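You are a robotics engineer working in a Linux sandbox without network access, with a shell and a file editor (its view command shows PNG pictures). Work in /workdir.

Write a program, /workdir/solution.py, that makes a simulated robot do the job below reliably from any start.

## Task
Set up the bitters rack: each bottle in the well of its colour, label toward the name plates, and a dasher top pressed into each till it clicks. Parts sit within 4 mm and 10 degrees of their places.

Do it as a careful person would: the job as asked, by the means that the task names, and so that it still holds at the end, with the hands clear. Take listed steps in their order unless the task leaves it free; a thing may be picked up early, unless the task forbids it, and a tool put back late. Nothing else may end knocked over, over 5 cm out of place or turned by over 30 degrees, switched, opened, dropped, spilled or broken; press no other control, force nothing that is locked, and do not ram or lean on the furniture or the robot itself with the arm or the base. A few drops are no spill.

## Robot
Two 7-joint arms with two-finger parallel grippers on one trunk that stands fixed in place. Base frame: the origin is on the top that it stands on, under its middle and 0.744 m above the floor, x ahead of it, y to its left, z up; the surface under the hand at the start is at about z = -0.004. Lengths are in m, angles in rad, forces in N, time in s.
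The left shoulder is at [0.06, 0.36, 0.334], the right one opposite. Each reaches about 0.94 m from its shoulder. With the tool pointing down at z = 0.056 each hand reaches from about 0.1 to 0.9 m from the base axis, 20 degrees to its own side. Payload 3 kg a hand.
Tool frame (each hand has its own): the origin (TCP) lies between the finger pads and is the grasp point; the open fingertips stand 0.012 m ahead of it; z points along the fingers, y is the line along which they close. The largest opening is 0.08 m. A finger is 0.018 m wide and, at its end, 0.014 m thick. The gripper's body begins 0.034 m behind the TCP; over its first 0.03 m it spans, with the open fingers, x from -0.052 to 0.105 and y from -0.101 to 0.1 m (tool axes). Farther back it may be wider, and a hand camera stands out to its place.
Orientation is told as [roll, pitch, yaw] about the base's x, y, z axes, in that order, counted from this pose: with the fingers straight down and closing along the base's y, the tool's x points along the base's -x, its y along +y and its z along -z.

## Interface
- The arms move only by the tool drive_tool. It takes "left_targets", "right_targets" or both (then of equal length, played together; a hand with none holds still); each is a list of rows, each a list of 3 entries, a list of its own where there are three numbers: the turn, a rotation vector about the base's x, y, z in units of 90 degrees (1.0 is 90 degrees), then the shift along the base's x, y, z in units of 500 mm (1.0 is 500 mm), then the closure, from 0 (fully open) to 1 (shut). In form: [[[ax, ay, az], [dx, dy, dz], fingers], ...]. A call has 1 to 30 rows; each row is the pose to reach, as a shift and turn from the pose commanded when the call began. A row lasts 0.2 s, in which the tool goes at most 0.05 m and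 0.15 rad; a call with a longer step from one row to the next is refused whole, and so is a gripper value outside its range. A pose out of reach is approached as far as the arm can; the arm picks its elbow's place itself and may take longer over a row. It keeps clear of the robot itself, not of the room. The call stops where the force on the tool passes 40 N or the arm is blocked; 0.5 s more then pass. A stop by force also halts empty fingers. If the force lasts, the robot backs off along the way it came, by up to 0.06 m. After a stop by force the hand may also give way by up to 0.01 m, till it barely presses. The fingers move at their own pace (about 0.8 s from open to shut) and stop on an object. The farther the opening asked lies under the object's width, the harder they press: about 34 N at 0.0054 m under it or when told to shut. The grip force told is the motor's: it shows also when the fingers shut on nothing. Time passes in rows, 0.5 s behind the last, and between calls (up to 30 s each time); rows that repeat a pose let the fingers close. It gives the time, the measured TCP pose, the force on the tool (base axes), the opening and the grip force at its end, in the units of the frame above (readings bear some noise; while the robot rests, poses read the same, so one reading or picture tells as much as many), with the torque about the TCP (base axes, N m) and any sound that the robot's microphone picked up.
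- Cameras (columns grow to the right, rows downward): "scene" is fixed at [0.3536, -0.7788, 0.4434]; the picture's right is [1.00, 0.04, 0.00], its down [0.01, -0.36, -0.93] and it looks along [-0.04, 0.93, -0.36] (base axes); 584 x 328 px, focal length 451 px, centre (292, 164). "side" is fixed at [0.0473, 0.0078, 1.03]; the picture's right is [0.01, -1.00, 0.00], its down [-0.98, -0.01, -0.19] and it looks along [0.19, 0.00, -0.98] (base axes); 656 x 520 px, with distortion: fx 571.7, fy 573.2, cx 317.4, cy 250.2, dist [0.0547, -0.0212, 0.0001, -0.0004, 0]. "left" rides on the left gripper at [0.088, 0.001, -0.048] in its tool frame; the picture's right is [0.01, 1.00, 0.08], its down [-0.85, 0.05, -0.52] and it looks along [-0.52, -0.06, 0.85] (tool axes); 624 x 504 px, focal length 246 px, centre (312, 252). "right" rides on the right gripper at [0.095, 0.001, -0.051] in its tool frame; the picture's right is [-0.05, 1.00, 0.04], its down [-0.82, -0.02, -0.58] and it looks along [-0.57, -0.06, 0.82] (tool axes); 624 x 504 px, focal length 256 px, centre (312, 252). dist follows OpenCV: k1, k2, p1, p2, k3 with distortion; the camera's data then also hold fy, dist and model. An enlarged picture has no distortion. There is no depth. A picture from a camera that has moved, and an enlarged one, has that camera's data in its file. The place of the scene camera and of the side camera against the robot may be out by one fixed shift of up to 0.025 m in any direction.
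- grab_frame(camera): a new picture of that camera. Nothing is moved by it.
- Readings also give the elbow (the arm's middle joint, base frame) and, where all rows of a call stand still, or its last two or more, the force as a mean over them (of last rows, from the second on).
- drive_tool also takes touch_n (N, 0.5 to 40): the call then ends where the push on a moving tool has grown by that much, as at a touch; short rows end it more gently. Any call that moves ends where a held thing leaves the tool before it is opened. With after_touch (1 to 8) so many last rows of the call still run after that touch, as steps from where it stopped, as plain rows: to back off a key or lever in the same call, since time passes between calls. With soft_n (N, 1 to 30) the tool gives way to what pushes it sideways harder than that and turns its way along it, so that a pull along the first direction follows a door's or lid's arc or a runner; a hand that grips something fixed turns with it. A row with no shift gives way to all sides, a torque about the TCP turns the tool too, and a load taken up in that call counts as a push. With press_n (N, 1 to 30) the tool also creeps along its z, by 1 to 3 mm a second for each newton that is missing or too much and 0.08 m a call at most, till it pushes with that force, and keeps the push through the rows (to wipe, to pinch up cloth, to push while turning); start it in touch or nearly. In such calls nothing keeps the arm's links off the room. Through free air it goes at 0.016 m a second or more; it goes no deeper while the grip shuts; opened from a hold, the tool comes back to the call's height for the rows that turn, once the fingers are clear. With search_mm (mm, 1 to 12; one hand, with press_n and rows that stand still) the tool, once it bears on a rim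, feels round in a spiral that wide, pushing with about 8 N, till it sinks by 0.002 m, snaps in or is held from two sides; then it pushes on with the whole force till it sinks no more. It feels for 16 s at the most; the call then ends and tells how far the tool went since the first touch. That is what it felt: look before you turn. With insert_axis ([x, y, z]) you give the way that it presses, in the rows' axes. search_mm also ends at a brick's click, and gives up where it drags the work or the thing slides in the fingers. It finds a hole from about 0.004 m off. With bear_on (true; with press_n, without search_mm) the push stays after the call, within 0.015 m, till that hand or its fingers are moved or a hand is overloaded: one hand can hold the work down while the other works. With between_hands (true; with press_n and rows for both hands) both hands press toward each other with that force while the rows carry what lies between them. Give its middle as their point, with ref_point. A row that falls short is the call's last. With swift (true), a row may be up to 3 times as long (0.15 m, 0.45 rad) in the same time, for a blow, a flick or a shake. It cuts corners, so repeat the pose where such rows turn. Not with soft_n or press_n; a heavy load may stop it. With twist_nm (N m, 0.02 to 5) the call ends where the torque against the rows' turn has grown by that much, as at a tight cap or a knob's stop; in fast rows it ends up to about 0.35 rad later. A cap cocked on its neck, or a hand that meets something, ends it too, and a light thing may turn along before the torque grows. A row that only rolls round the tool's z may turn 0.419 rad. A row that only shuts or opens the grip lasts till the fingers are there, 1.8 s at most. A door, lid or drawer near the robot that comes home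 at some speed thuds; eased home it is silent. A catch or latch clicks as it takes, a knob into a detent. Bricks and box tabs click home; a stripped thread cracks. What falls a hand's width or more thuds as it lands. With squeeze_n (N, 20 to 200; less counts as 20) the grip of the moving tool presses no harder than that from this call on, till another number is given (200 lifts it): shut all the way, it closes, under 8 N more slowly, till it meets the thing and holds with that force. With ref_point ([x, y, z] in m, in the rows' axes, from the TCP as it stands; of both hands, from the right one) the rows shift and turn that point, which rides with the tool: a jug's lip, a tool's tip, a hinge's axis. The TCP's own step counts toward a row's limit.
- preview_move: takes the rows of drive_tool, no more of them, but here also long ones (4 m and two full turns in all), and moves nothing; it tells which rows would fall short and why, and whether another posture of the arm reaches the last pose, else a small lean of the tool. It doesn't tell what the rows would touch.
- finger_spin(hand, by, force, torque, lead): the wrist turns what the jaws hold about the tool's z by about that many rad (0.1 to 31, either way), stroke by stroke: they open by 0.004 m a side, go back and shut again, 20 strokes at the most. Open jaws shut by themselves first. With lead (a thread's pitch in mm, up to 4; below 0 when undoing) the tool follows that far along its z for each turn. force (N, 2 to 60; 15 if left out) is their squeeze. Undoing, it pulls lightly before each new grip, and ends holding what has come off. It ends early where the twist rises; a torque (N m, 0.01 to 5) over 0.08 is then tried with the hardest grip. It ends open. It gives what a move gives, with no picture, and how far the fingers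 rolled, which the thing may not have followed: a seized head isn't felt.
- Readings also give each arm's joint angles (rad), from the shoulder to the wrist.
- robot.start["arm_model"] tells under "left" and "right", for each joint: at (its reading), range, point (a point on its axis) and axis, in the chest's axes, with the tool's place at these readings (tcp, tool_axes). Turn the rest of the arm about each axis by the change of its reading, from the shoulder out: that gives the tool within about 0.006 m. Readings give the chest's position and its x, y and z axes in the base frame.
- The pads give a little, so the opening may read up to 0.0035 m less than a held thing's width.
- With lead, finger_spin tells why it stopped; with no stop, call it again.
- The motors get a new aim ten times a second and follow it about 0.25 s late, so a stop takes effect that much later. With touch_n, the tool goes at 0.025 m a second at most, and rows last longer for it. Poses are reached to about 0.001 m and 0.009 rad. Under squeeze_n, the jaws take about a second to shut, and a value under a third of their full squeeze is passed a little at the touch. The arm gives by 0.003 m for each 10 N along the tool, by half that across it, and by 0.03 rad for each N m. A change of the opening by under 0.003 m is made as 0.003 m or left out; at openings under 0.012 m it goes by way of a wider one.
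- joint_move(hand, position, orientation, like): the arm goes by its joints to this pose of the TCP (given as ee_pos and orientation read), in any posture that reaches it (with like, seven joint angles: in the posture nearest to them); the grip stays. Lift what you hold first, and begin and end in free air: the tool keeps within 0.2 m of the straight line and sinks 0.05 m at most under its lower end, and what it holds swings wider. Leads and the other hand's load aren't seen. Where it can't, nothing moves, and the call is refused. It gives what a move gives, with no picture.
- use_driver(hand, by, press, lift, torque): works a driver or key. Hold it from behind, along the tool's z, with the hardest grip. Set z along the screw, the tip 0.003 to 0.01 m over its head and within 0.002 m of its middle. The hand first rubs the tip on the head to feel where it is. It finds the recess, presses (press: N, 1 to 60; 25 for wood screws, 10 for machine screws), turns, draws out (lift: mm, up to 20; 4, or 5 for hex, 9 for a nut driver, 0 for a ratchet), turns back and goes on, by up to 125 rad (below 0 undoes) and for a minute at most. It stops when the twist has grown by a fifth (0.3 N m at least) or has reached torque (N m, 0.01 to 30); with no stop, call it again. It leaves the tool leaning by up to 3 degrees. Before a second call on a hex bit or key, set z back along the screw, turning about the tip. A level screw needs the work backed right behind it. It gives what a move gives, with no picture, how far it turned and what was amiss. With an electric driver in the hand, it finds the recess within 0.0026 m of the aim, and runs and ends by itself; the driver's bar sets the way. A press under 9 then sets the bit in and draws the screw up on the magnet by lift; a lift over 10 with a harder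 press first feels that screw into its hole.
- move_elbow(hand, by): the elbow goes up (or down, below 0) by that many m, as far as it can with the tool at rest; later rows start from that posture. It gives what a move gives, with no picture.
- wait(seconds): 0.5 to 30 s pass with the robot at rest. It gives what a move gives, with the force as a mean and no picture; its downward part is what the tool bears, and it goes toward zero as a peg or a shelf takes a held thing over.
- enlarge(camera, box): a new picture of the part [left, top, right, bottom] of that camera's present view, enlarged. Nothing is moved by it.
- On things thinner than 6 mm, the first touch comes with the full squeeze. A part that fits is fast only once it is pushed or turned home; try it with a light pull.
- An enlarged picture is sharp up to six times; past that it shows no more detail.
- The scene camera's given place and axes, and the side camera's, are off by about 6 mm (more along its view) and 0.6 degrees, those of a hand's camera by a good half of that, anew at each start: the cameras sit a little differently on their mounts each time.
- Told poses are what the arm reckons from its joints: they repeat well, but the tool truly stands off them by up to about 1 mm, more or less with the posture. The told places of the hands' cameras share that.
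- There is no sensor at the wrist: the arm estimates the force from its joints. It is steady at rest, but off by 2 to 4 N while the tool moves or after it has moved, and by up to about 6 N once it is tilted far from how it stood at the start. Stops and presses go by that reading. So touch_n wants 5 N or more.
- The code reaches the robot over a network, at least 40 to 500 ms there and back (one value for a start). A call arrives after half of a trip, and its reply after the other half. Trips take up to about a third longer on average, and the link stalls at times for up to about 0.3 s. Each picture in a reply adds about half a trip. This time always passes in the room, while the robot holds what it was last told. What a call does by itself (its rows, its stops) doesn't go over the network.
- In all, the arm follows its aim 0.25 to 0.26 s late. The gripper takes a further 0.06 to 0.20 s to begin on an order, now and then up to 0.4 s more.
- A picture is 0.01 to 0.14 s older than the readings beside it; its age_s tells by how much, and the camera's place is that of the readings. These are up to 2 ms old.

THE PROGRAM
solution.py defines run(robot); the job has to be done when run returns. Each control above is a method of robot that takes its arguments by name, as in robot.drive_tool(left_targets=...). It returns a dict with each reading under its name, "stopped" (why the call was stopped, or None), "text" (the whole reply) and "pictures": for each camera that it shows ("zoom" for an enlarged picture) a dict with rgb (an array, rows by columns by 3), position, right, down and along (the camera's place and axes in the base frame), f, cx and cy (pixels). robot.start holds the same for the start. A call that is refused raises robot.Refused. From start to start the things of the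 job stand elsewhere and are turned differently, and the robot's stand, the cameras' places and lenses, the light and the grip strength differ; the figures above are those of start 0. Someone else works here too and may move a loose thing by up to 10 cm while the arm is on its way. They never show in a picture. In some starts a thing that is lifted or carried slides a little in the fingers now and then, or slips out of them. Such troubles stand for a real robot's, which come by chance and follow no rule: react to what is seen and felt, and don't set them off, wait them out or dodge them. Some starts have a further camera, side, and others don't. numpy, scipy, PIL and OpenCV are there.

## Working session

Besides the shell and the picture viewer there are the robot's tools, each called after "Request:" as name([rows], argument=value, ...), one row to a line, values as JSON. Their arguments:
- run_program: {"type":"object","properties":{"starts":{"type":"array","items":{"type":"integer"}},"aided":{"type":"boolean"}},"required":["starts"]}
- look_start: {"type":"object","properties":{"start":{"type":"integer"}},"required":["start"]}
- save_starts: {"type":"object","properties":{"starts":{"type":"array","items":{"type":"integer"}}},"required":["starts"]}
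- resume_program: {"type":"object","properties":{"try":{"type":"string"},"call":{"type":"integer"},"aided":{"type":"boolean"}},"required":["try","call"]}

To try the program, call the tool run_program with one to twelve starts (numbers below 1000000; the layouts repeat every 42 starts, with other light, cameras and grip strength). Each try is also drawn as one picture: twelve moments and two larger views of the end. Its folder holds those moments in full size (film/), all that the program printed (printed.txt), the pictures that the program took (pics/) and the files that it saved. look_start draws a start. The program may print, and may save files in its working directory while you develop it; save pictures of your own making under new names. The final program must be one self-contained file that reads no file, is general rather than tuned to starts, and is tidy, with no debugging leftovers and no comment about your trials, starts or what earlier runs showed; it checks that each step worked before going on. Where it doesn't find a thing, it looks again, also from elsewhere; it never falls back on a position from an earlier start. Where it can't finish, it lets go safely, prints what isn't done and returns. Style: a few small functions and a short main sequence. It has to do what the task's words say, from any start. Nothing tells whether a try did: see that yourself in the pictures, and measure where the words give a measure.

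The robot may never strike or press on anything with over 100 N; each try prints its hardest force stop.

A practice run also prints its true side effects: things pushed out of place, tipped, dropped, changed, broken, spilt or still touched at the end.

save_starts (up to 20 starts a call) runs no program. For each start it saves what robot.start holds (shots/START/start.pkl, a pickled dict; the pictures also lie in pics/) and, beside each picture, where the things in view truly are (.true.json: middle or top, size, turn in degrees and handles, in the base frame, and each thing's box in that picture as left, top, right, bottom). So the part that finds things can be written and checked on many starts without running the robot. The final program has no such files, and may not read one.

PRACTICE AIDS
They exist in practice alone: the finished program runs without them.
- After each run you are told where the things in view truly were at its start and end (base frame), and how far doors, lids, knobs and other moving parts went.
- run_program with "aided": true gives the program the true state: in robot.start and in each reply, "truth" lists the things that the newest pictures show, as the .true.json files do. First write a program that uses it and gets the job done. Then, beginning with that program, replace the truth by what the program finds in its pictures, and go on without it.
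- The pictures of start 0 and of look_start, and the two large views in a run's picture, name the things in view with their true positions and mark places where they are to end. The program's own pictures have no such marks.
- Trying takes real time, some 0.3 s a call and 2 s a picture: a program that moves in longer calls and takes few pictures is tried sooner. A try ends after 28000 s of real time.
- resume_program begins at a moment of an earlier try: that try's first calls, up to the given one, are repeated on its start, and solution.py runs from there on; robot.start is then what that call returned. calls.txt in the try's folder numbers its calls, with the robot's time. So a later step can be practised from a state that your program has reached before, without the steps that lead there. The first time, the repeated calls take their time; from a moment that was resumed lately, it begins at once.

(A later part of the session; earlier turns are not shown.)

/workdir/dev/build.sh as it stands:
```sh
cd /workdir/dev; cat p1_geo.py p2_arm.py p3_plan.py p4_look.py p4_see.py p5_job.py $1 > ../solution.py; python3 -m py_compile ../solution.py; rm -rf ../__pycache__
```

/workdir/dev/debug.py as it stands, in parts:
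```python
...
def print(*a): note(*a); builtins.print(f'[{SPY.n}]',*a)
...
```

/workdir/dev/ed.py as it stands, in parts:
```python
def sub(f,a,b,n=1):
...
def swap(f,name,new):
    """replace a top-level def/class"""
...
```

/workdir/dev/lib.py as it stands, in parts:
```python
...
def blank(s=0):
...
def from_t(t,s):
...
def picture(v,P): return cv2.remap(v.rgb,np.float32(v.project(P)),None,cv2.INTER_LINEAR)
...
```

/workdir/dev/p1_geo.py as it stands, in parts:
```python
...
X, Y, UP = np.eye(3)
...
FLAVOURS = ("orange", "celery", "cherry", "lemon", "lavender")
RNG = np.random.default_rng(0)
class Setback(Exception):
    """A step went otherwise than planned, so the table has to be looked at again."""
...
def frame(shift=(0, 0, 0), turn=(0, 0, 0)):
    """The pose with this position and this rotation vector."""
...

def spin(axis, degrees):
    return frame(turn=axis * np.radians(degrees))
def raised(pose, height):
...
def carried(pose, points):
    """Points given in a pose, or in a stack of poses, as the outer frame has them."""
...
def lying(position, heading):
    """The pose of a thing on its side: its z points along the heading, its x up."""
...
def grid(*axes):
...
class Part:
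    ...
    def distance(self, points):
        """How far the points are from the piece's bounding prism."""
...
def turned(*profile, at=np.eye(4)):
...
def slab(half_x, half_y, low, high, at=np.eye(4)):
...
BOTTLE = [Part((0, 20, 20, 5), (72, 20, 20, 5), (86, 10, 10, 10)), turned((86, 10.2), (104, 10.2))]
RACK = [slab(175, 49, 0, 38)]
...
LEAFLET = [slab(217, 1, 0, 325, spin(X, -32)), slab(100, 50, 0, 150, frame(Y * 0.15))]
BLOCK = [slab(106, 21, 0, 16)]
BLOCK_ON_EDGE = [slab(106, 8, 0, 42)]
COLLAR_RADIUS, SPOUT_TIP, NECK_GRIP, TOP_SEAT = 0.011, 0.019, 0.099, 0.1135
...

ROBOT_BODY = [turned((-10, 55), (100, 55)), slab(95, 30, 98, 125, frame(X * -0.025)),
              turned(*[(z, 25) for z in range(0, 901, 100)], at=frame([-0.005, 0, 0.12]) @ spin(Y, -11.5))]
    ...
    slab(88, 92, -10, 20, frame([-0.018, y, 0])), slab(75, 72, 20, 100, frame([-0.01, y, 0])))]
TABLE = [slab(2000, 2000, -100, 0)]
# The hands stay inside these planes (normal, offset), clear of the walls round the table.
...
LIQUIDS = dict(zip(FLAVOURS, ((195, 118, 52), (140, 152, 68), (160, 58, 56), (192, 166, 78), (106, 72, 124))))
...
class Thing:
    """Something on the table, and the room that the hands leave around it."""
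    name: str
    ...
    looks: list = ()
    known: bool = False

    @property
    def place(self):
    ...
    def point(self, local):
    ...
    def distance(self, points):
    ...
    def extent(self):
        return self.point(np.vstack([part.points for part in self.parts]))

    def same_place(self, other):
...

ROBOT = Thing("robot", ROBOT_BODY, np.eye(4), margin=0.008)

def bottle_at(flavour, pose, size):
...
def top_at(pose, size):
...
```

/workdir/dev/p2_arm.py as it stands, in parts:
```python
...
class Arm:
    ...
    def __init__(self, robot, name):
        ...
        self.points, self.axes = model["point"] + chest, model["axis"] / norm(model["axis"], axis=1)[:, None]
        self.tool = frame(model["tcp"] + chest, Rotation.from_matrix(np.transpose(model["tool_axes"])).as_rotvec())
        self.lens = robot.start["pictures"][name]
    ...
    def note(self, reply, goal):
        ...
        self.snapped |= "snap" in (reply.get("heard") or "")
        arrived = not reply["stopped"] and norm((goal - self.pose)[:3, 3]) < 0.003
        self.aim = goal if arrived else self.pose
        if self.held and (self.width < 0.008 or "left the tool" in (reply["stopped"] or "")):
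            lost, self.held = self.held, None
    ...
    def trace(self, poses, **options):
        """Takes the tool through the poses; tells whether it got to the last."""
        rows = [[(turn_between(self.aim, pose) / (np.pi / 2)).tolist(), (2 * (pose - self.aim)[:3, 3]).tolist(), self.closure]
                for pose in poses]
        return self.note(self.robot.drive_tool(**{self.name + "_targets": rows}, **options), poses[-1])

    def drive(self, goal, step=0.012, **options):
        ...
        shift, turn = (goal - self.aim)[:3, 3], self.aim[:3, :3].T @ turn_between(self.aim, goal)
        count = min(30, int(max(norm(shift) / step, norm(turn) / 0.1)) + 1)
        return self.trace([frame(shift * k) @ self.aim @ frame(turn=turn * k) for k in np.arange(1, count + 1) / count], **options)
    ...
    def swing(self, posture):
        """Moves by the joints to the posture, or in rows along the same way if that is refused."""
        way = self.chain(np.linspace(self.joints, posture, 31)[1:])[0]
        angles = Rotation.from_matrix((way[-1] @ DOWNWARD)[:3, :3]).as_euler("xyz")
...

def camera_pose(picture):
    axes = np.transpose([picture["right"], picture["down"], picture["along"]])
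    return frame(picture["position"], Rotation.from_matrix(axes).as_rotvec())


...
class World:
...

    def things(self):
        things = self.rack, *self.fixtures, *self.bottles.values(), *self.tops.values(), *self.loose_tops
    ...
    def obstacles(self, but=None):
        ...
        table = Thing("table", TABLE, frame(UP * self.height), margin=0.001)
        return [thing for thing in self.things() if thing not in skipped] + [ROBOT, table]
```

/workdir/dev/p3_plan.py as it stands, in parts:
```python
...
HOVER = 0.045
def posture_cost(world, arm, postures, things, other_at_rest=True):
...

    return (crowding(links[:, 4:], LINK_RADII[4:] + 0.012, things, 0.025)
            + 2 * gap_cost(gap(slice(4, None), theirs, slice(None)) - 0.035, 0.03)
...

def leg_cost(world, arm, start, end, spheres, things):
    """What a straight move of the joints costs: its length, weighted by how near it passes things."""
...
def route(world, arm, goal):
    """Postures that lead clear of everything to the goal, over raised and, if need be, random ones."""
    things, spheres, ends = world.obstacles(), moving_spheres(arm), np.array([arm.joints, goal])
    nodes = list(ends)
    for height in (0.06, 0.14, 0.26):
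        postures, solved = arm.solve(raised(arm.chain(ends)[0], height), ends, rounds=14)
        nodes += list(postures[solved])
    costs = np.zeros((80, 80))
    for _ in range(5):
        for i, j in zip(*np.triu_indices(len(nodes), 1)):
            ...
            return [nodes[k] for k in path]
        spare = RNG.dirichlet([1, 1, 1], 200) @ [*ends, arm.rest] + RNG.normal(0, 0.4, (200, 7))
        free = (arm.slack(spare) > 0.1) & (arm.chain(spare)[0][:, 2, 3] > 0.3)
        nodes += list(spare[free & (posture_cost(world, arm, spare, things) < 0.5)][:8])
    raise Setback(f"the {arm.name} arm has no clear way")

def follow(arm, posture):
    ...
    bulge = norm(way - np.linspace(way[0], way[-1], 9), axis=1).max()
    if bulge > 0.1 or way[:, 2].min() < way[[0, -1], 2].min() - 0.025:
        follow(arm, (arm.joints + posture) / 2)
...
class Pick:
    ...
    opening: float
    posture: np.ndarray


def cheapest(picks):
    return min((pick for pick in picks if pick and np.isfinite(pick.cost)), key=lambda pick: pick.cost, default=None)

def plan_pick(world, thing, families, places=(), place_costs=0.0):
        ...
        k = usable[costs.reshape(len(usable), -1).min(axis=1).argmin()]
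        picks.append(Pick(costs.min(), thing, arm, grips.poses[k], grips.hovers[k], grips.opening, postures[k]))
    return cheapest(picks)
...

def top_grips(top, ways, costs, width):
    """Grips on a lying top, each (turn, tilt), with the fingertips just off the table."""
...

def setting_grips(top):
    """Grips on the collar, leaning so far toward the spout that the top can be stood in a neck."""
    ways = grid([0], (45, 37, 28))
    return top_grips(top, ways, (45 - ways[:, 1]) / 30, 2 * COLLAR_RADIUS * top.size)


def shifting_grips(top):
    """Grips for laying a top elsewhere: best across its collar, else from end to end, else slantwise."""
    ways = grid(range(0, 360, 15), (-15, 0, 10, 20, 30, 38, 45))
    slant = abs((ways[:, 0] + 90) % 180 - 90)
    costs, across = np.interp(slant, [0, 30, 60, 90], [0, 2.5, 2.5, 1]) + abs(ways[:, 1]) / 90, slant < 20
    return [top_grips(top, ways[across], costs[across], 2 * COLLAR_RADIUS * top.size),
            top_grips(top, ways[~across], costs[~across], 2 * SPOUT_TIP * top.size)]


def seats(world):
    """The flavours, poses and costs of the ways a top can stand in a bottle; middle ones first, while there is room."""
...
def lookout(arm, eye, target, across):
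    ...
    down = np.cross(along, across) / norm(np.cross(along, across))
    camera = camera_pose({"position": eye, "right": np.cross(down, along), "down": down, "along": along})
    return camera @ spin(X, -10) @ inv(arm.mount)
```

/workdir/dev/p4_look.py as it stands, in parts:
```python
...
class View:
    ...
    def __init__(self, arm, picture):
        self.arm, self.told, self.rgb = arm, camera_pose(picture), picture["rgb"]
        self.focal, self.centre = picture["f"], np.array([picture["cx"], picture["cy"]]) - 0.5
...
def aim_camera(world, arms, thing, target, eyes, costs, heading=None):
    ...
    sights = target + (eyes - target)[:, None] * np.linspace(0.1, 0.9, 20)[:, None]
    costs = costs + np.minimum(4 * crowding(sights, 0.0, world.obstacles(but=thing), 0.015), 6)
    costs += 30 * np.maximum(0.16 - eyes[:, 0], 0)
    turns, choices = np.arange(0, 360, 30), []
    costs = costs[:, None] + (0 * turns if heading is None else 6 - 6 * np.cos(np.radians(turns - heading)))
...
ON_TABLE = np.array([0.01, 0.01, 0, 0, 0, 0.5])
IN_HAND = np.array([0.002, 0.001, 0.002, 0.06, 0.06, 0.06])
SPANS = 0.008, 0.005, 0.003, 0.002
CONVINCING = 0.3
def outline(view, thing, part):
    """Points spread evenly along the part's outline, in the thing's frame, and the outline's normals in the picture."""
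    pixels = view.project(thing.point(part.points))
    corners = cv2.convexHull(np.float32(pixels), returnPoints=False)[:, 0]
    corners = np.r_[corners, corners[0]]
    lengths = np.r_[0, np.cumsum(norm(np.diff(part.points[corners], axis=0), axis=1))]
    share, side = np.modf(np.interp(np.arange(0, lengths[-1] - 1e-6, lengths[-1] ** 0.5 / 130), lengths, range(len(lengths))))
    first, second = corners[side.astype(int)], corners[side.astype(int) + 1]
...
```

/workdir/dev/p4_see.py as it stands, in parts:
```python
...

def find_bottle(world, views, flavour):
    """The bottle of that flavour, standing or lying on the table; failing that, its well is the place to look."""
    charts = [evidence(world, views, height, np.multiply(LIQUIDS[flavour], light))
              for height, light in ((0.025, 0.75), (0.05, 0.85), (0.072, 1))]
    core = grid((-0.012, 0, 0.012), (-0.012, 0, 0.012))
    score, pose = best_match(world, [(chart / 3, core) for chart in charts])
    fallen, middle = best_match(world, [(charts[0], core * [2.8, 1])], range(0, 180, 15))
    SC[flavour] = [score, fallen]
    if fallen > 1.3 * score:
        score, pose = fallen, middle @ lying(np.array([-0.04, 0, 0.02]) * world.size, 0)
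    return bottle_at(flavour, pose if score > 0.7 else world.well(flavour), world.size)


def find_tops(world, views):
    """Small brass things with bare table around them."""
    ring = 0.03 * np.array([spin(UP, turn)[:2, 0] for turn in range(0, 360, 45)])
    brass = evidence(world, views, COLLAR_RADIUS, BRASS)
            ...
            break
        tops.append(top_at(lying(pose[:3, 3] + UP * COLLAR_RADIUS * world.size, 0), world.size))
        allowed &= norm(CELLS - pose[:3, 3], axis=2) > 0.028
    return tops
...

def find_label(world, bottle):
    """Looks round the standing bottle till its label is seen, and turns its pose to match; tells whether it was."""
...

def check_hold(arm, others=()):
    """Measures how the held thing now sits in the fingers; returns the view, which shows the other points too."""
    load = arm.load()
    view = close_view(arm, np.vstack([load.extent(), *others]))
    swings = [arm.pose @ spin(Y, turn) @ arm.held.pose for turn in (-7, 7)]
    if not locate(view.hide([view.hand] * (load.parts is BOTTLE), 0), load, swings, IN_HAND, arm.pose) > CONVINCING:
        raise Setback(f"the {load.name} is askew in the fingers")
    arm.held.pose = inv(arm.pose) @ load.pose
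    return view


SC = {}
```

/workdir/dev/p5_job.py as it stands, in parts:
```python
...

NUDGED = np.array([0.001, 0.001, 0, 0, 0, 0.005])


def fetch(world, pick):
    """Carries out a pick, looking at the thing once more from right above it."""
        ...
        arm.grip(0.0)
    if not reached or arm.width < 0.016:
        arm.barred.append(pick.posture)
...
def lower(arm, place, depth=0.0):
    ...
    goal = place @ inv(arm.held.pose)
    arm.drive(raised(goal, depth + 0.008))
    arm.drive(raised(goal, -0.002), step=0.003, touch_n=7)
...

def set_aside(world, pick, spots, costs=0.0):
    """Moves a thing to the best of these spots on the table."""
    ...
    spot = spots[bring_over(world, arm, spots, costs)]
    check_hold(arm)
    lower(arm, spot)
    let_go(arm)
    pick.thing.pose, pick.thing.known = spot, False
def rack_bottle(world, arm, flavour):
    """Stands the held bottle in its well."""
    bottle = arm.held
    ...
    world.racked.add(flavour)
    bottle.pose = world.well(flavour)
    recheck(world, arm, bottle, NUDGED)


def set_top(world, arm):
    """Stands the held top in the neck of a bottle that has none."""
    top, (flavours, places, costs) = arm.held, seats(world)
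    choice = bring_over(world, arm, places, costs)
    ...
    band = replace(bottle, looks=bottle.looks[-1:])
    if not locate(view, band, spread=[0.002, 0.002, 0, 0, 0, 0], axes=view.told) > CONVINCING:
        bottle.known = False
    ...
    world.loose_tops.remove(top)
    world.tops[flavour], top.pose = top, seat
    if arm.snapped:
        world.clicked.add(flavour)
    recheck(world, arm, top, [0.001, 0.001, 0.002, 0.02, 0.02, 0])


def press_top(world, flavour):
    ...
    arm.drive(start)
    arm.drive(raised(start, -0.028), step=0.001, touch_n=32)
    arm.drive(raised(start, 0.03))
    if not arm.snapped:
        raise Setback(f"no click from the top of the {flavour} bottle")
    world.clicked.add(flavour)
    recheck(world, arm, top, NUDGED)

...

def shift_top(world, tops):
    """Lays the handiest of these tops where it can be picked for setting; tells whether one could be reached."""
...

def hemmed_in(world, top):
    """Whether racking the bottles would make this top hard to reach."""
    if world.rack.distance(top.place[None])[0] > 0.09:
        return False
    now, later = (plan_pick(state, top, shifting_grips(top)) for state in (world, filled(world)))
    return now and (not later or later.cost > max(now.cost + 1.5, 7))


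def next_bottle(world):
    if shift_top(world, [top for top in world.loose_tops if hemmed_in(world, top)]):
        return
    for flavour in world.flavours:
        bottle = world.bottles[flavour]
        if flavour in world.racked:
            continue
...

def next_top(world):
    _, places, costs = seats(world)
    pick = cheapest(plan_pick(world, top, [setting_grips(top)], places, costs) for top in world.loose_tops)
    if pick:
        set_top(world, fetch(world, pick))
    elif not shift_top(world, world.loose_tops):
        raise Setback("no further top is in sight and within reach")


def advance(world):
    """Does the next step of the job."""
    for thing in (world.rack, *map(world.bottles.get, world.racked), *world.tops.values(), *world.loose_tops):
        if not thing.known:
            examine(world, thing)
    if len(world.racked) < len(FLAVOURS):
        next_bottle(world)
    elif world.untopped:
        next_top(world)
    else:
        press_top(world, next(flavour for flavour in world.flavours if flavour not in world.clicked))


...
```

View /workdir/view/a.jpg

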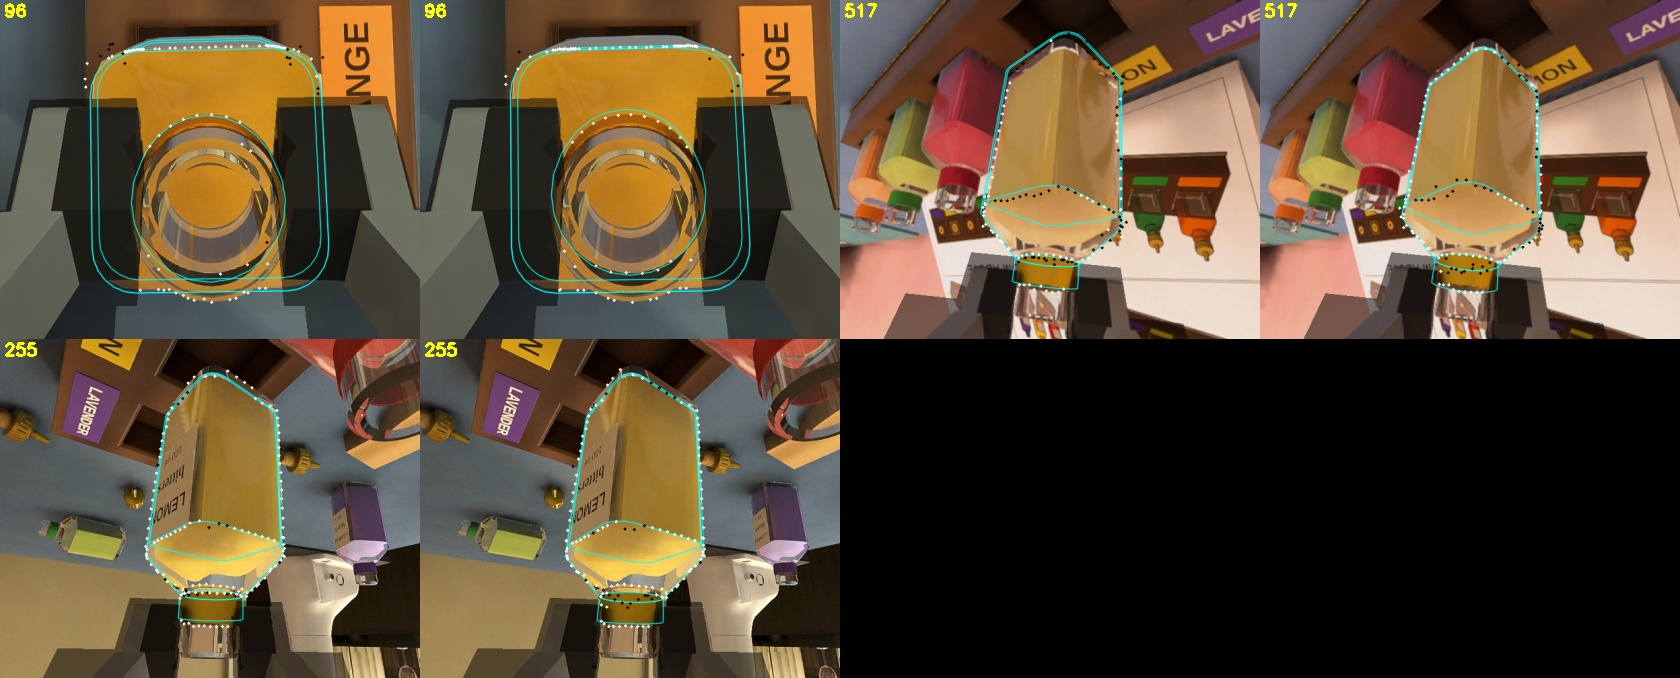

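```bash
cd /workdir/dev; mkdir -p old; cp p?_*.py old/; python3 - <<'E'
from ed import *
g='p1_geo.py'
sub(g,'''ROBOT_BODY = [turned((-10, 55), (100, 55)), slab(95, 30, 98, 125, frame(X * -0.025)),''','''ROBOT_BODY = [turned((-10, 55), (55, 55)), turned((55, 44), (102, 44)), slab(95, 29, 102, 122, frame(X * -0.025)),''')
sub(g,'''TABLE = [slab(''','''# The robot's own guard keeps the hands this far from the bases of the arms.
GUARDED = [turned((low, radius), (high, radius), at=frame([0.06, y, 0]))
           for y in (0.36, -0.36) for low, high, radius in ((-10, 190, 86), (15, 170, 97), (32, 150, 106))]
TABLE = [slab(''')
sub(g,'''    """Something on the table, and the room that the hands leave around it."""''','''    """Something on the table: the room that the hands leave around it, and other poses it may have till it is known."""''')
sub(g,'''    known: bool = False
''','''    guesses: list = ()
    known: bool = False
''')
sub(g,'''        return self.point(np.vstack([part.points for part in self.parts]))''','''        return np.vstack([carried(pose, part.points * self.size) for pose in (self.pose, *self.guesses) for part in self.parts])''')
sub(g,'''ROBOT = Thing("robot", ROBOT_BODY, np.eye(4), margin=0.008)''','''ROBOT, GUARD = Thing("robot", ROBOT_BODY, np.eye(4)), Thing("guard", GUARDED, np.eye(4))''')

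a='p2_arm.py'
sub(a,'''PALM = ''','''LINK_PLAY = np.array([15] * 13 + [12, 5, 0, 3, 5]) / 1000
PALM = ''')
sub(a,'''        arrived = not reply["stopped"] and norm((goal - self.pose)[:3, 3]) < 0.003
        self.aim = goal if arrived else self.pose
        if self.held and (self.width < 0.008 or''','''        arrived = norm((goal - self.pose)[:3, 3]) < 0.003
        self.aim = goal if arrived and not reply["stopped"] else self.pose
        if self.held and (self.width < 0.002 or''')
sub(a,'''        """Takes the tool through the poses; tells whether it got to the last."""
''','''        """Takes the tool through the poses; tells whether it got to the last."""
        if len(poses) > 30:
            return self.trace(poses[:30], **options) and self.trace(poses[30:], **options)
''')
sub(a,'count = min(30, int(max(norm(shift) / step, norm(turn) / 0.1)) + 1)','count = int(max(norm(shift) / step, norm(turn) / 0.1)) + 1')
sub(a,'np.linspace(self.joints, posture, 31)[1:]','np.linspace(self.joints, posture, int(abs(posture - self.joints).sum() / 0.07) + 3)[1:]')
sub(a,'+ [ROBOT, table]','+ [ROBOT, GUARD, table]')

p='p3_plan.py'
sub(p,'LINK_RADII[4:] + 0.012','(LINK_RADII + LINK_PLAY)[4:]')
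sub(p,'''    things, spheres, ends = world.obstacles(), moving_spheres(arm), np.array([arm.joints, goal])
    nodes = list(ends)
''','''    spheres, ends = moving_spheres(arm), np.array([arm.joints, goal])
    nodes, at_ends = list(ends), carried(arm.chain(ends)[0], spheres[:, :3])
    things = [replace(thing, margin=min(thing.margin, (thing.distance(at_ends) - spheres[:, 3]).min() - 0.001))
              for thing in world.obstacles()]
''')
sub(p,'''        postures, solved = arm.solve(raised(arm.chain(ends)[0], height), ends, rounds=14)
        nodes += list(postures[solved])
    costs = np.zeros((80, 80))
    for _ in range(5):''','''        postures, solved = arm.solve(raised(arm.chain(ends)[0], height), ends, rounds=14)
        nodes += list(postures[solved])
    costs = np.zeros((80, 80))
    for _ in range(4):''')
sub(p,'''        spare = RNG.dirichlet([1, 1, 1], 200) @ [*ends, arm.rest] + RNG.normal(0, 0.4, (200, 7))
        free = (arm.slack(spare) > 0.1) & (arm.chain(spare)[0][:, 2, 3] > 0.3)
        nodes += list(spare[free & (posture_cost(world, arm, spare, things) < 0.5)][:8])
    raise''','''        for bias, scatter in (([1, 1, 1], 0.4), ([6, 0.3, 1], 0.2), ([0.3, 6, 1], 0.2)):
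            spare = RNG.dirichlet(bias, 100) @ [*ends, arm.rest] + RNG.normal(0, scatter, (100, 7))
            spare = spare[arm.slack(spare) > 0.05]
            nodes += list(spare[np.argsort(passing_cost(world, arm, spare, spheres, things))[:4]])
    arm.barred.append(goal)
    raise''')
swap(p,'leg_cost','''
def passing_cost(world, arm, postures, spheres, things):
    near = crowding(carried(arm.chain(postures)[0], spheres[:, :3]), spheres[:, 3], things, 0.025)
    return 12 * near + 3 * posture_cost(world, arm, postures, things, False)


def leg_cost(world, arm, start, end, spheres, things):
    """What a straight move of the joints costs: its length, weighted by how near it passes things."""
    length = abs(end - start).max()
    postures = np.linspace(start, end, int(length / 0.06) + 4)[1:-1]
    return 0.3 + length * (1 + passing_cost(world, arm, postures, spheres, things).mean())
''')
sub(p,'if bulge > 0.1 or way[:, 2].min() < way[[0, -1], 2].min() - 0.025:','if bulge > 0.1 or way[:, 2].min() < way[[0, -1], 2].min() - 0.025 or abs(posture - arm.joints).max() > 2.8:')
swap(p,'top_grips','''
def grips_from_above(thing, ways, costs, width, sink):
    """Grips on a lying thing, each (turn, tilt, shift toward the wrist), with the fingertips `sink` below its middle."""
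    level = inv(thing.pose) @ lying(thing.place, np.arctan2(thing.pose[1, 2], thing.pose[0, 2]))
    poses, tips = [], grid((-0.009, 0.009), [0], [0.012])
    for turn, tilt, shift in ways:
        pose = spin(X, turn) @ frame(UP * shift * thing.size) @ spin(Y, 90 - tilt) @ spin(X, 180)
        poses.append(level @ frame(-X * (sink * thing.size + carried(pose, tips)[:, 0].min())) @ pose)
    return Grips(np.array(poses), poses @ frame(-UP * HOVER), costs, width * thing.size + 0.011)


def body_grips(bottle):
    """Grips across a fallen bottle. Those that lean toward its neck can stand it up."""
    ways = grid((0, 180), (-15, 0, 12, 24, 35), [0.055])
    ways[:, 2] *= np.cos(np.radians(ways[:, 0]))
    return grips_from_above(bottle, ways, ways[:, 0] / 180, 0.055, 0.012)
''')
swap(p,'setting_grips','''
def setting_grips(top):
    """Grips on the collar, leaning so far toward the spout that the top can be stood in a neck."""
    ways = grid([0], (45, 37, 28), [0.0025])
    return grips_from_above(top, ways, (45 - ways[:, 1]) / 30, 2 * COLLAR_RADIUS, 0.0077)
''')
swap(p,'shifting_grips','''
def shifting_grips(top):
    """Grips for laying a top elsewhere: best across its collar, else from end to end, slantwise or by one end."""
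    ways = grid(range(0, 360, 15), (-15, -8, 0, 10, 20, 30, 38, 45), (0, -0.017, 0.017))
    slant, tilt, shift = abs((ways[:, 0] + 90) % 180 - 90), ways[:, 1], ways[:, 2]
    costs = np.interp(slant, [0, 30, 60, 90], [0, 2.5, 2.5, 1]) + abs(tilt) / 90 + 3 * (shift != 0)
    usable = (shift == 0) | (slant <= 45) & (tilt * shift >= 0)
    return [grips_from_above(top, ways[usable & kind], costs[usable & kind], width, 0.0077)
            for kind, width in ((slant < 20, 2 * COLLAR_RADIUS), (slant > 20, 2 * SPOUT_TIP))]
''')

f='p4_look.py'
sub(f,'''IN_HAND = np.array([0.002, 0.001, 0.002, 0.06, 0.06, 0.06])
''','''NUDGED = np.array([0.001, 0.001, 0, 0, 0, 0.005])
HELD = np.array([0.0004, 0.0003, 0.0004, 0.002, 0.003, 0.02])
SLID = np.array([0.0006, 0.0003, 0.0006, 0.002, 0.05, 0.05])
''')
sub(f,'''np.cumsum(norm(np.diff(part.points[corners], axis=0), axis=1))]
''','''np.cumsum(norm(np.diff(pixels[corners], axis=0), axis=1) * depths[corners[1:]] / view.focal)]
''')
sub(f,'''    pixels = view.project(thing.point(part.points))
    corners = cv2''','''    pixels, depths = view.project(thing.point(part.points)), abs(view.local(thing.point(part.points))[:, 2])
    corners = cv2''')
sub(f,'''    costs = costs + np.minimum(4 * crowding(sights, 0.0, world.obstacles(but=thing), 0.015), 6)
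    costs += 30 * np.maximum(0.16 - eyes[:, 0], 0)
''','''    opaque = [other for other in world.obstacles(but=thing) if other is not GUARD]
    costs = costs + np.minimum(4 * crowding(sights, 0.0, opaque, 0.015), 6) + 20 * np.maximum(0.16 - eyes[:, 0], 0)
''')

s='p4_see.py'
swap(s,'find_bottle','''
def find_bottle(world, views, flavour):
    """The bottle of that flavour: standing, lying on a face or an edge, or, if it is nowhere on the table, in its well."""
    charts = [evidence(world, views, height, np.multiply(LIQUIDS[flavour], light))
              for height, light in ((0.025, 0.75), (0.05, 0.85), (0.072, 1))]
    core = grid((-0.012, 0, 0.012), (-0.012, 0, 0.012))
    standing, foot = best_match(world, [(chart / 3, core) for chart in charts])
    fallen, middle = best_match(world, [(charts[0] / 1.2, core * [2.2, 1])], range(0, 180, 10))
    SC[flavour] = [standing, fallen]
    poses = [foot @ spin(UP, turn) for turn in (0, 30, 60)]
    poses += [middle @ spin(UP, turn) @ lying(np.array([-0.036, 0, height]) * world.size, 0) @ spin(UP, roll)
              for turn in (-20, 20, 160, 200, 180, 0) for height, roll in ((0.02, 0), (0.0253, 45))]
    poses = [world.well(flavour)] if max(standing, fallen) < 0.7 else poses if standing > fallen else poses[::-1]
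    guesses = [pose for pose in poses[1:] if norm((pose - poses[0])[:2] @ [0, 0, 0.036, 1]) < 0.05]
    return replace(bottle_at(flavour, poses[0], world.size), margin=0.012, guesses=guesses)
''')
sub(s,'''        tops.append(top_at(lying(pose[:3, 3] + UP * COLLAR_RADIUS * world.size, 0), world.size))
''','''        poses = [lying(pose[:3, 3] + UP * height * world.size, heading) @ spin(Y, lift)
                 for height, lift in ((COLLAR_RADIUS, 0), (0.013, 28)) for heading in np.arange(8) * np.pi / 4]
        tops.append(replace(top_at(poses[0], world.size), guesses=poses[1:]))
''')
sub(s,'"""Small brass things with bare table around them."""','"""Small brass things with no brass around them. A top rests on its collar, or on that and its cork."""')
swap(s,'find_label','')
swap(s,'examine','''
def examine(world, thing, costs=0.0):
    """Measures a thing from close by, if need be from a second side, and returns the view. What is not there is forgotten."""
    for lean in (42, 25) if thing.upright else (5, 20):
        view = look_at(world, thing, lean, costs)
        if locate(view, thing, thing.guesses) > CONVINCING + 0.1:
            thing.known, thing.guesses, thing.margin = True, (), Thing.margin
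            return view
    false_alarm = thing in world.loose_tops and thing.guesses
    world.forget(thing)
    if not false_alarm:
        raise Setback(f"the {thing.name} is not where it seemed to be")


def find_label(world, bottle, weights=(1, 1, 1, 1)):
    """Looks at the bottle's faces till its label is seen, and turns its pose to match; tells whether it was."""
    sides, weights = dome(0, 1, range(0, 360, 30), [90]), np.array(weights, float)
    for _ in range(np.count_nonzero(weights) + 1):
        faces = np.array([-(bottle.pose @ spin(UP, turn))[:3, 1] for turn in range(0, 360, 90)])
        gains = 20 * np.clip(sides @ faces.T - 0.35, 0, 0.35) @ weights
        inks = label_ink(examine(world, bottle, -gains * bottle.known), bottle)
        if not bottle.upright:
            break
        if np.nan_to_num(inks).max() > 0.1:
            bottle.pose = bottle.pose @ spin(UP, 90 * np.nanargmax(inks))
            return True
        weights[np.isfinite(inks)] = 0
    return False
''')
swap(s,'check_hold','''
def check_hold(arm, others=()):
    """Measures how the upright held thing sits in the fingers; returns the view, which shows the other points too."""
    load, across = arm.load(), arm.pose[:3, 1]
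    view = close_view(arm, np.vstack([load.extent(), *others]))
    view.hide([view.hand] * (load.parts is BOTTLE), 0)
    axes = pose_with(arm.pose[:3, 3], np.cross(across, load.pose[:3, 2]), across, load.pose[:3, 2])
    if not locate(view, load, (), HELD, axes) > 0.5:
        swings = [axes @ spin(Y, turn) @ inv(axes) @ arm.load().pose for turn in (-14, -7, 7, 14)]
        if not locate(view, load, swings, SLID, axes) > CONVINCING:
            raise Setback(f"the {load.name} is askew in the fingers")
    arm.held.pose = inv(arm.pose) @ load.pose
    return view
''')
sub(g,'''def spin(axis''','''def pose_with(position, *axes):
    return frame(position, Rotation.from_matrix(np.transpose(axes)).as_rotvec())


def spin(axis''')
swap(a,'camera_pose','''
def camera_pose(picture):
    return pose_with(picture["position"], picture["right"], picture["down"], picture["along"])
''')
sub(a,'''frame(model["tcp"] + chest, Rotation.from_matrix(np.transpose(model["tool_axes"])).as_rotvec())''','''pose_with(model["tcp"] + chest, *model["tool_axes"])''')
sub(p,'''    camera = camera_pose({"position": eye, "right": np.cross(down, along), "down": down, "along": along})
    return camera @ spin''','''    return pose_with(eye, np.cross(down, along), down, along) @ spin''')
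sub(a,'''    def things(self):''','''    def forget(self, thing):
        """Strikes a thing that is not where it was thought to be from what has been found and done."""
        self.racked = {flavour for flavour in self.racked if self.bottles[flavour] is not thing}
        self.tops = {flavour: top for flavour, top in self.tops.items() if top is not thing and flavour in self.racked}
        self.loose_tops = [top for top in self.loose_tops if top is not thing]
        self.clicked &= set(self.tops)

    def things(self):''')

j='p5_job.py'
sub(j,'''NUDGED = np.array([0.001, 0.001, 0, 0, 0, 0.005])


''','')
sub(j,'''    if not reached or arm.width < 0.016:''','''    if not reached or arm.width < 0.003:''')
sub(j,'''    arm.drive(raised(goal, depth + 0.008))''','''    arm.drive(raised(goal, depth + 0.008), touch_n=12)''')
sub(j,'''    check_hold(arm)
    lower(arm, spot)
    let_go(arm)''','''    lower(arm, spot)
    let_go(arm, raised(arm.aim, 1.5 * HOVER))''')
sub(j,'''    bottle.pose = world.well(flavour)
    recheck(world, arm, bottle, NUDGED)
''','''    bottle.pose = world.well(flavour)
    find_label(world, bottle, (1, 0, 0, 0))
    if bottle.same_place(replace(bottle, pose=world.well(flavour))):
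        world.follow_rack()
    else:
        world.forget(bottle)
''')
sub(j,'"""Stands the held bottle in its well."""','"""Stands the held bottle in its well, and looks whether it sits there with its label toward the plate."""')
sub(j,'''    if not locate(view, band, spread=[0.002, 0.002, 0, 0, 0, 0], axes=view.told) > CONVINCING:''','''    if not locate(view, band, spread=NUDGED, axes=view.told) > CONVINCING:''')
sub(j,'''        world.clicked.add(flavour)
    recheck(world, arm, top, [0.001, 0.001, 0.002, 0.02, 0.02, 0])
''','''        world.clicked.add(flavour)
    recheck(world, arm, top, NUDGED)
''')
sub(j,'world.tops[flavour], top.pose = top, seat','world.tops[flavour], top.pose, top.looks = top, seat, top.looks[1:]')
sub(j,'''    arm.drive(raised(start, -0.028), step=0.001, touch_n=32)
    arm.drive(raised(start, 0.03))
    if not arm.snapped:
''','''    arm.drive(raised(start, -0.028), step=0.001, touch_n=32)
    if not arm.reading["stopped"]:
        world.forget(top)
    arm.drive(raised(start, 0.03))
    if not arm.snapped:
''')
swap(j,'shift_top','')
swap(j,'hemmed_in','''
def hemmed_in(world, top):
    """Whether racking the bottles would make this top hard to reach."""
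    if world.rack.distance(top.place[None])[0] > 0.09:
        return False
    now, later = (plan_pick(state, top, shifting_grips(top)) for state in (world, filled(world)))
    return now and (not later or later.cost > max(now.cost + 1.5, 7))


def plan_shift(world, top):
    """A pick that lays the top where it is handy for setting, or None."""
    spots, costs = handy_spots(world, top)
    return plan_pick(world, top, shifting_grips(top), spots, costs) if len(spots) else None
''')
swap(j,'next_bottle','''
def move_bottle(world, flavour):
    """Racks the bottle or, if it has fallen or its label is hidden, takes it to a free place; tells whether it could."""
    bottle = world.bottles[flavour]
    if find_label(world, bottle) and (pick := plan_pick(world, bottle, [neck_grips(bottle)], [world.well(flavour)])):
        rack_bottle(world, fetch(world, pick), flavour)
        return True
    places, grips = free_places(world, bottle, 0.06), neck_grips(bottle) if bottle.upright else body_grips(bottle)
    as_it_is = frame(-bottle.point(UP * 0.05) * [1, 1, 0] - UP * world.height) @ bottle.pose
    return set_aside(world, plan_pick(world, bottle, [grips], places) or plan_pick(world, bottle, [grips], places @ as_it_is))


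def next_bottle(world):
    """Moves one of the bottles, or first a top that they would hem in; tells whether it could."""
    return (set_aside(world, cheapest(plan_shift(world, top) for top in world.loose_tops if hemmed_in(world, top)))
            or any(move_bottle(world, flavour) for flavour in world.flavours if flavour not in world.racked))
''')
swap(j,'next_top','''
def next_top(world):
    """Sets a top into a bottle or, if that is easier, first lays one more handily; tells whether it could."""
    if not world.untopped:
        return False
    _, places, costs = seats(world)
    pick = best = cheapest(plan_pick(world, top, [setting_grips(top)], places, costs) for top in world.loose_tops)
    if not pick or pick.cost > 11:
        best = cheapest([pick] + [plan_shift(world, top) for top in world.loose_tops])
    if not pick or best is not pick:
        return set_aside(world, best)
    set_top(world, fetch(world, pick))
    return True


def next_press(world):
    waiting = [flavour for flavour in world.flavours if flavour in world.tops and flavour not in world.clicked]
    if waiting:
        press_top(world, waiting[0])
    return bool(waiting)
''')
swap(j,'set_aside','''
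def set_aside(world, pick):
    """Moves a thing to the best of its pick's places on the table; tells whether there was a pick."""
    if pick:
        arm = fetch(world, pick)
        spot = pick.places[bring_over(world, arm, pick.places, pick.place_costs)]
        lower(arm, spot)
        let_go(arm, raised(arm.aim, 1.5 * HOVER))
        pick.thing.pose, pick.thing.known = spot, False
    return bool(pick)
''')
sub(p,'''    posture: np.ndarray

''','''    posture: np.ndarray
    places: np.ndarray
    place_costs: np.ndarray

''')
sub(p,'grips.opening, postures[k]))','grips.opening, postures[k], places, place_costs))')
sub(j,'''        next_bottle(world)
    elif world.untopped:
        next_top(world)
    else:
        press_top(world, next(flavour for flavour in world.flavours if flavour not in world.clicked))
''','''        if not next_bottle(world):
            raise Setback("no grip reaches the remaining bottles")
    elif not (next_top(world) or next_press(world)):
        raise Setback("no further top is in sight and within reach")
''')
swap(j,'run','''
def attempt(world, *steps):
    """Takes the steps; tells whether all went as planned."""
    try:
        for step in steps:
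            step(world)
    except (Setback, world.arms[0].robot.Refused) as trouble:
        print(f"Setback: {trouble}.")
        return False
    return True


def run(robot):
    unseen = Thing("unseen", [slab(200, 900, 0, 290)], frame(X * 0.62))
    world, unsure = World([Arm(robot, "left"), Arm(robot, "right")], [unseen]), 1
    rise(world)
    for _ in range(60):
        steps = (stand_back, survey, advance) if unsure else (advance,)
        unsure = 0 if attempt(world, *steps) else unsure + 1
        if len(world.clicked) == len(FLAVOURS) or unsure > 7:
            break
    any(attempt(world, stand_back) for _ in range(3))
    report(world)
''')
s=open(j).read().rstrip('\n')+'\n'; open(j,'w').write(s)
E
grep -n "^def \|^SC" p4_see.py | tail -8
cat > t4.py <<'E'
from lib import *
def world_for(s,racked=True):
    w=blank(); T=layout(s); u=[u for u in T if 'rack' in u['name']][0]; sz=u['size'][0]/.35; h=u['foot_top_z'][0]
    at=lambda u:frame([*u['centre'][:2],h],UP*np.radians(u['yaw']))
    w.rack=Thing('rack',RACK,at(u),sz)
    for a in w.arms:
        eye,target=np.multiply(LOOKOUTS[-1],[1,a.side,1]); a.rest=a.solve(lookout(a,eye,target,Y)[None],np.array([[-0.5,-0.3,0,2,0,1.8,-0.5]]))[0][0]; a.reading=dict(a.reading); a.reading[a.name+'_joint angles']=a.rest
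    for u in T:
        if 'bottle' in u['name']: w.bottles[u['name'].split()[0]]=from_t(u,sz)
        if 'top' in u['name']: w.loose_tops.append(from_t(u,sz))
        if 'leaf' in u['name']: w.fixtures.append(Thing('leaflet',LEAFLET,at(u)@frame(-Y*.1),1.03,.012))
        if 'block' in u['name']: w.fixtures.append(Thing('block',BLOCK if u['centre'][2]-h<.012 else BLOCK_ON_EDGE,at(u),sz,.005))
    if racked: w.racked=set(FLAVOURS); w.follow_rack()
    return w
def desc(w,p):
    if not p: return '--'
    P=p.thing.pose@p.grip; p.arm.reading[p.arm.name+'_width']=p.opening
    try: n=len(route(w,p.arm,p.posture))
    except Setback: n='NOWAY'; p.arm.barred=[]
    return '%s c%.0f t%.0f o%.0f r%s'%(p.arm.name[0],p.cost,np.degrees(np.arccos(min(1,-P[2,2]))),norm((P[:3,3]-p.thing.place)[:2])*1000,n)
if __name__=='__main__':
  for s,c in ((9,(.08,-.014)),(12,(.121,-.248)),(8,(.125,-.241)),(13,(.164,-.424)),(21,(.024,-.213)),(23,(.098,-.242)),(24,(.098,-.462)),(33,(.158,-.259)))[int(sys.argv[1])::2]:
    w=world_for(s); t=min(w.loose_tops,key=lambda t:norm(t.place[:2]-c)); w.loose_tops=[t]; P=t.pose; o=[]; t0=time.time()
    for k in (0,45,90,135):
        t.pose=P@spin(X,k); o.append(desc(w,plan_pick(w,t,shifting_grips(t))))
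    print(s,o,'%.0fs'%(time.time()-t0))
E
export OMP_NUM_THREADS=1; python3 t4.py 0 & python3 t4.py 1; wait
```

```text
140:def survey(world):
160:def rack_view(world, arm, azimuth, lean, heading):
168:def look_at(world, thing, lean, costs=0.0):
176:def examine(world, thing, costs=0.0):
189:def find_label(world, bottle, weights=(1, 1, 1, 1)):
205:def recheck(world, arm, thing, spread=ON_TABLE):
212:def check_hold(arm, others=()):
226:SC = {}
12 ['--', '--', '--', '--'] 1s
13 ['--', '--', '--', '--'] 1s
23 ['--', '--', '--', '--'] 1s
33 ['l c9 t15 o17 r2', 'l c11 t15 o17 r2', 'l c11 t45 o17 r2', 'l c9 t45 o17 r2'] 7s
9 ['--', '--', '--', '--'] 1s
8 ['l c12 t15 o17 r1', 'l c14 t15 o17 r1', 'l c12 t15 o17 r1', 'l c11 t15 o17 r1'] 3s
21 ['l c8 t15 o0 r1', 'l c10 t15 o0 r2', 'l c9 t15 o0 r1', 'r c10 t45 o17 r2'] 8s
24 ['--', '--', '--', '--'] 1s
```

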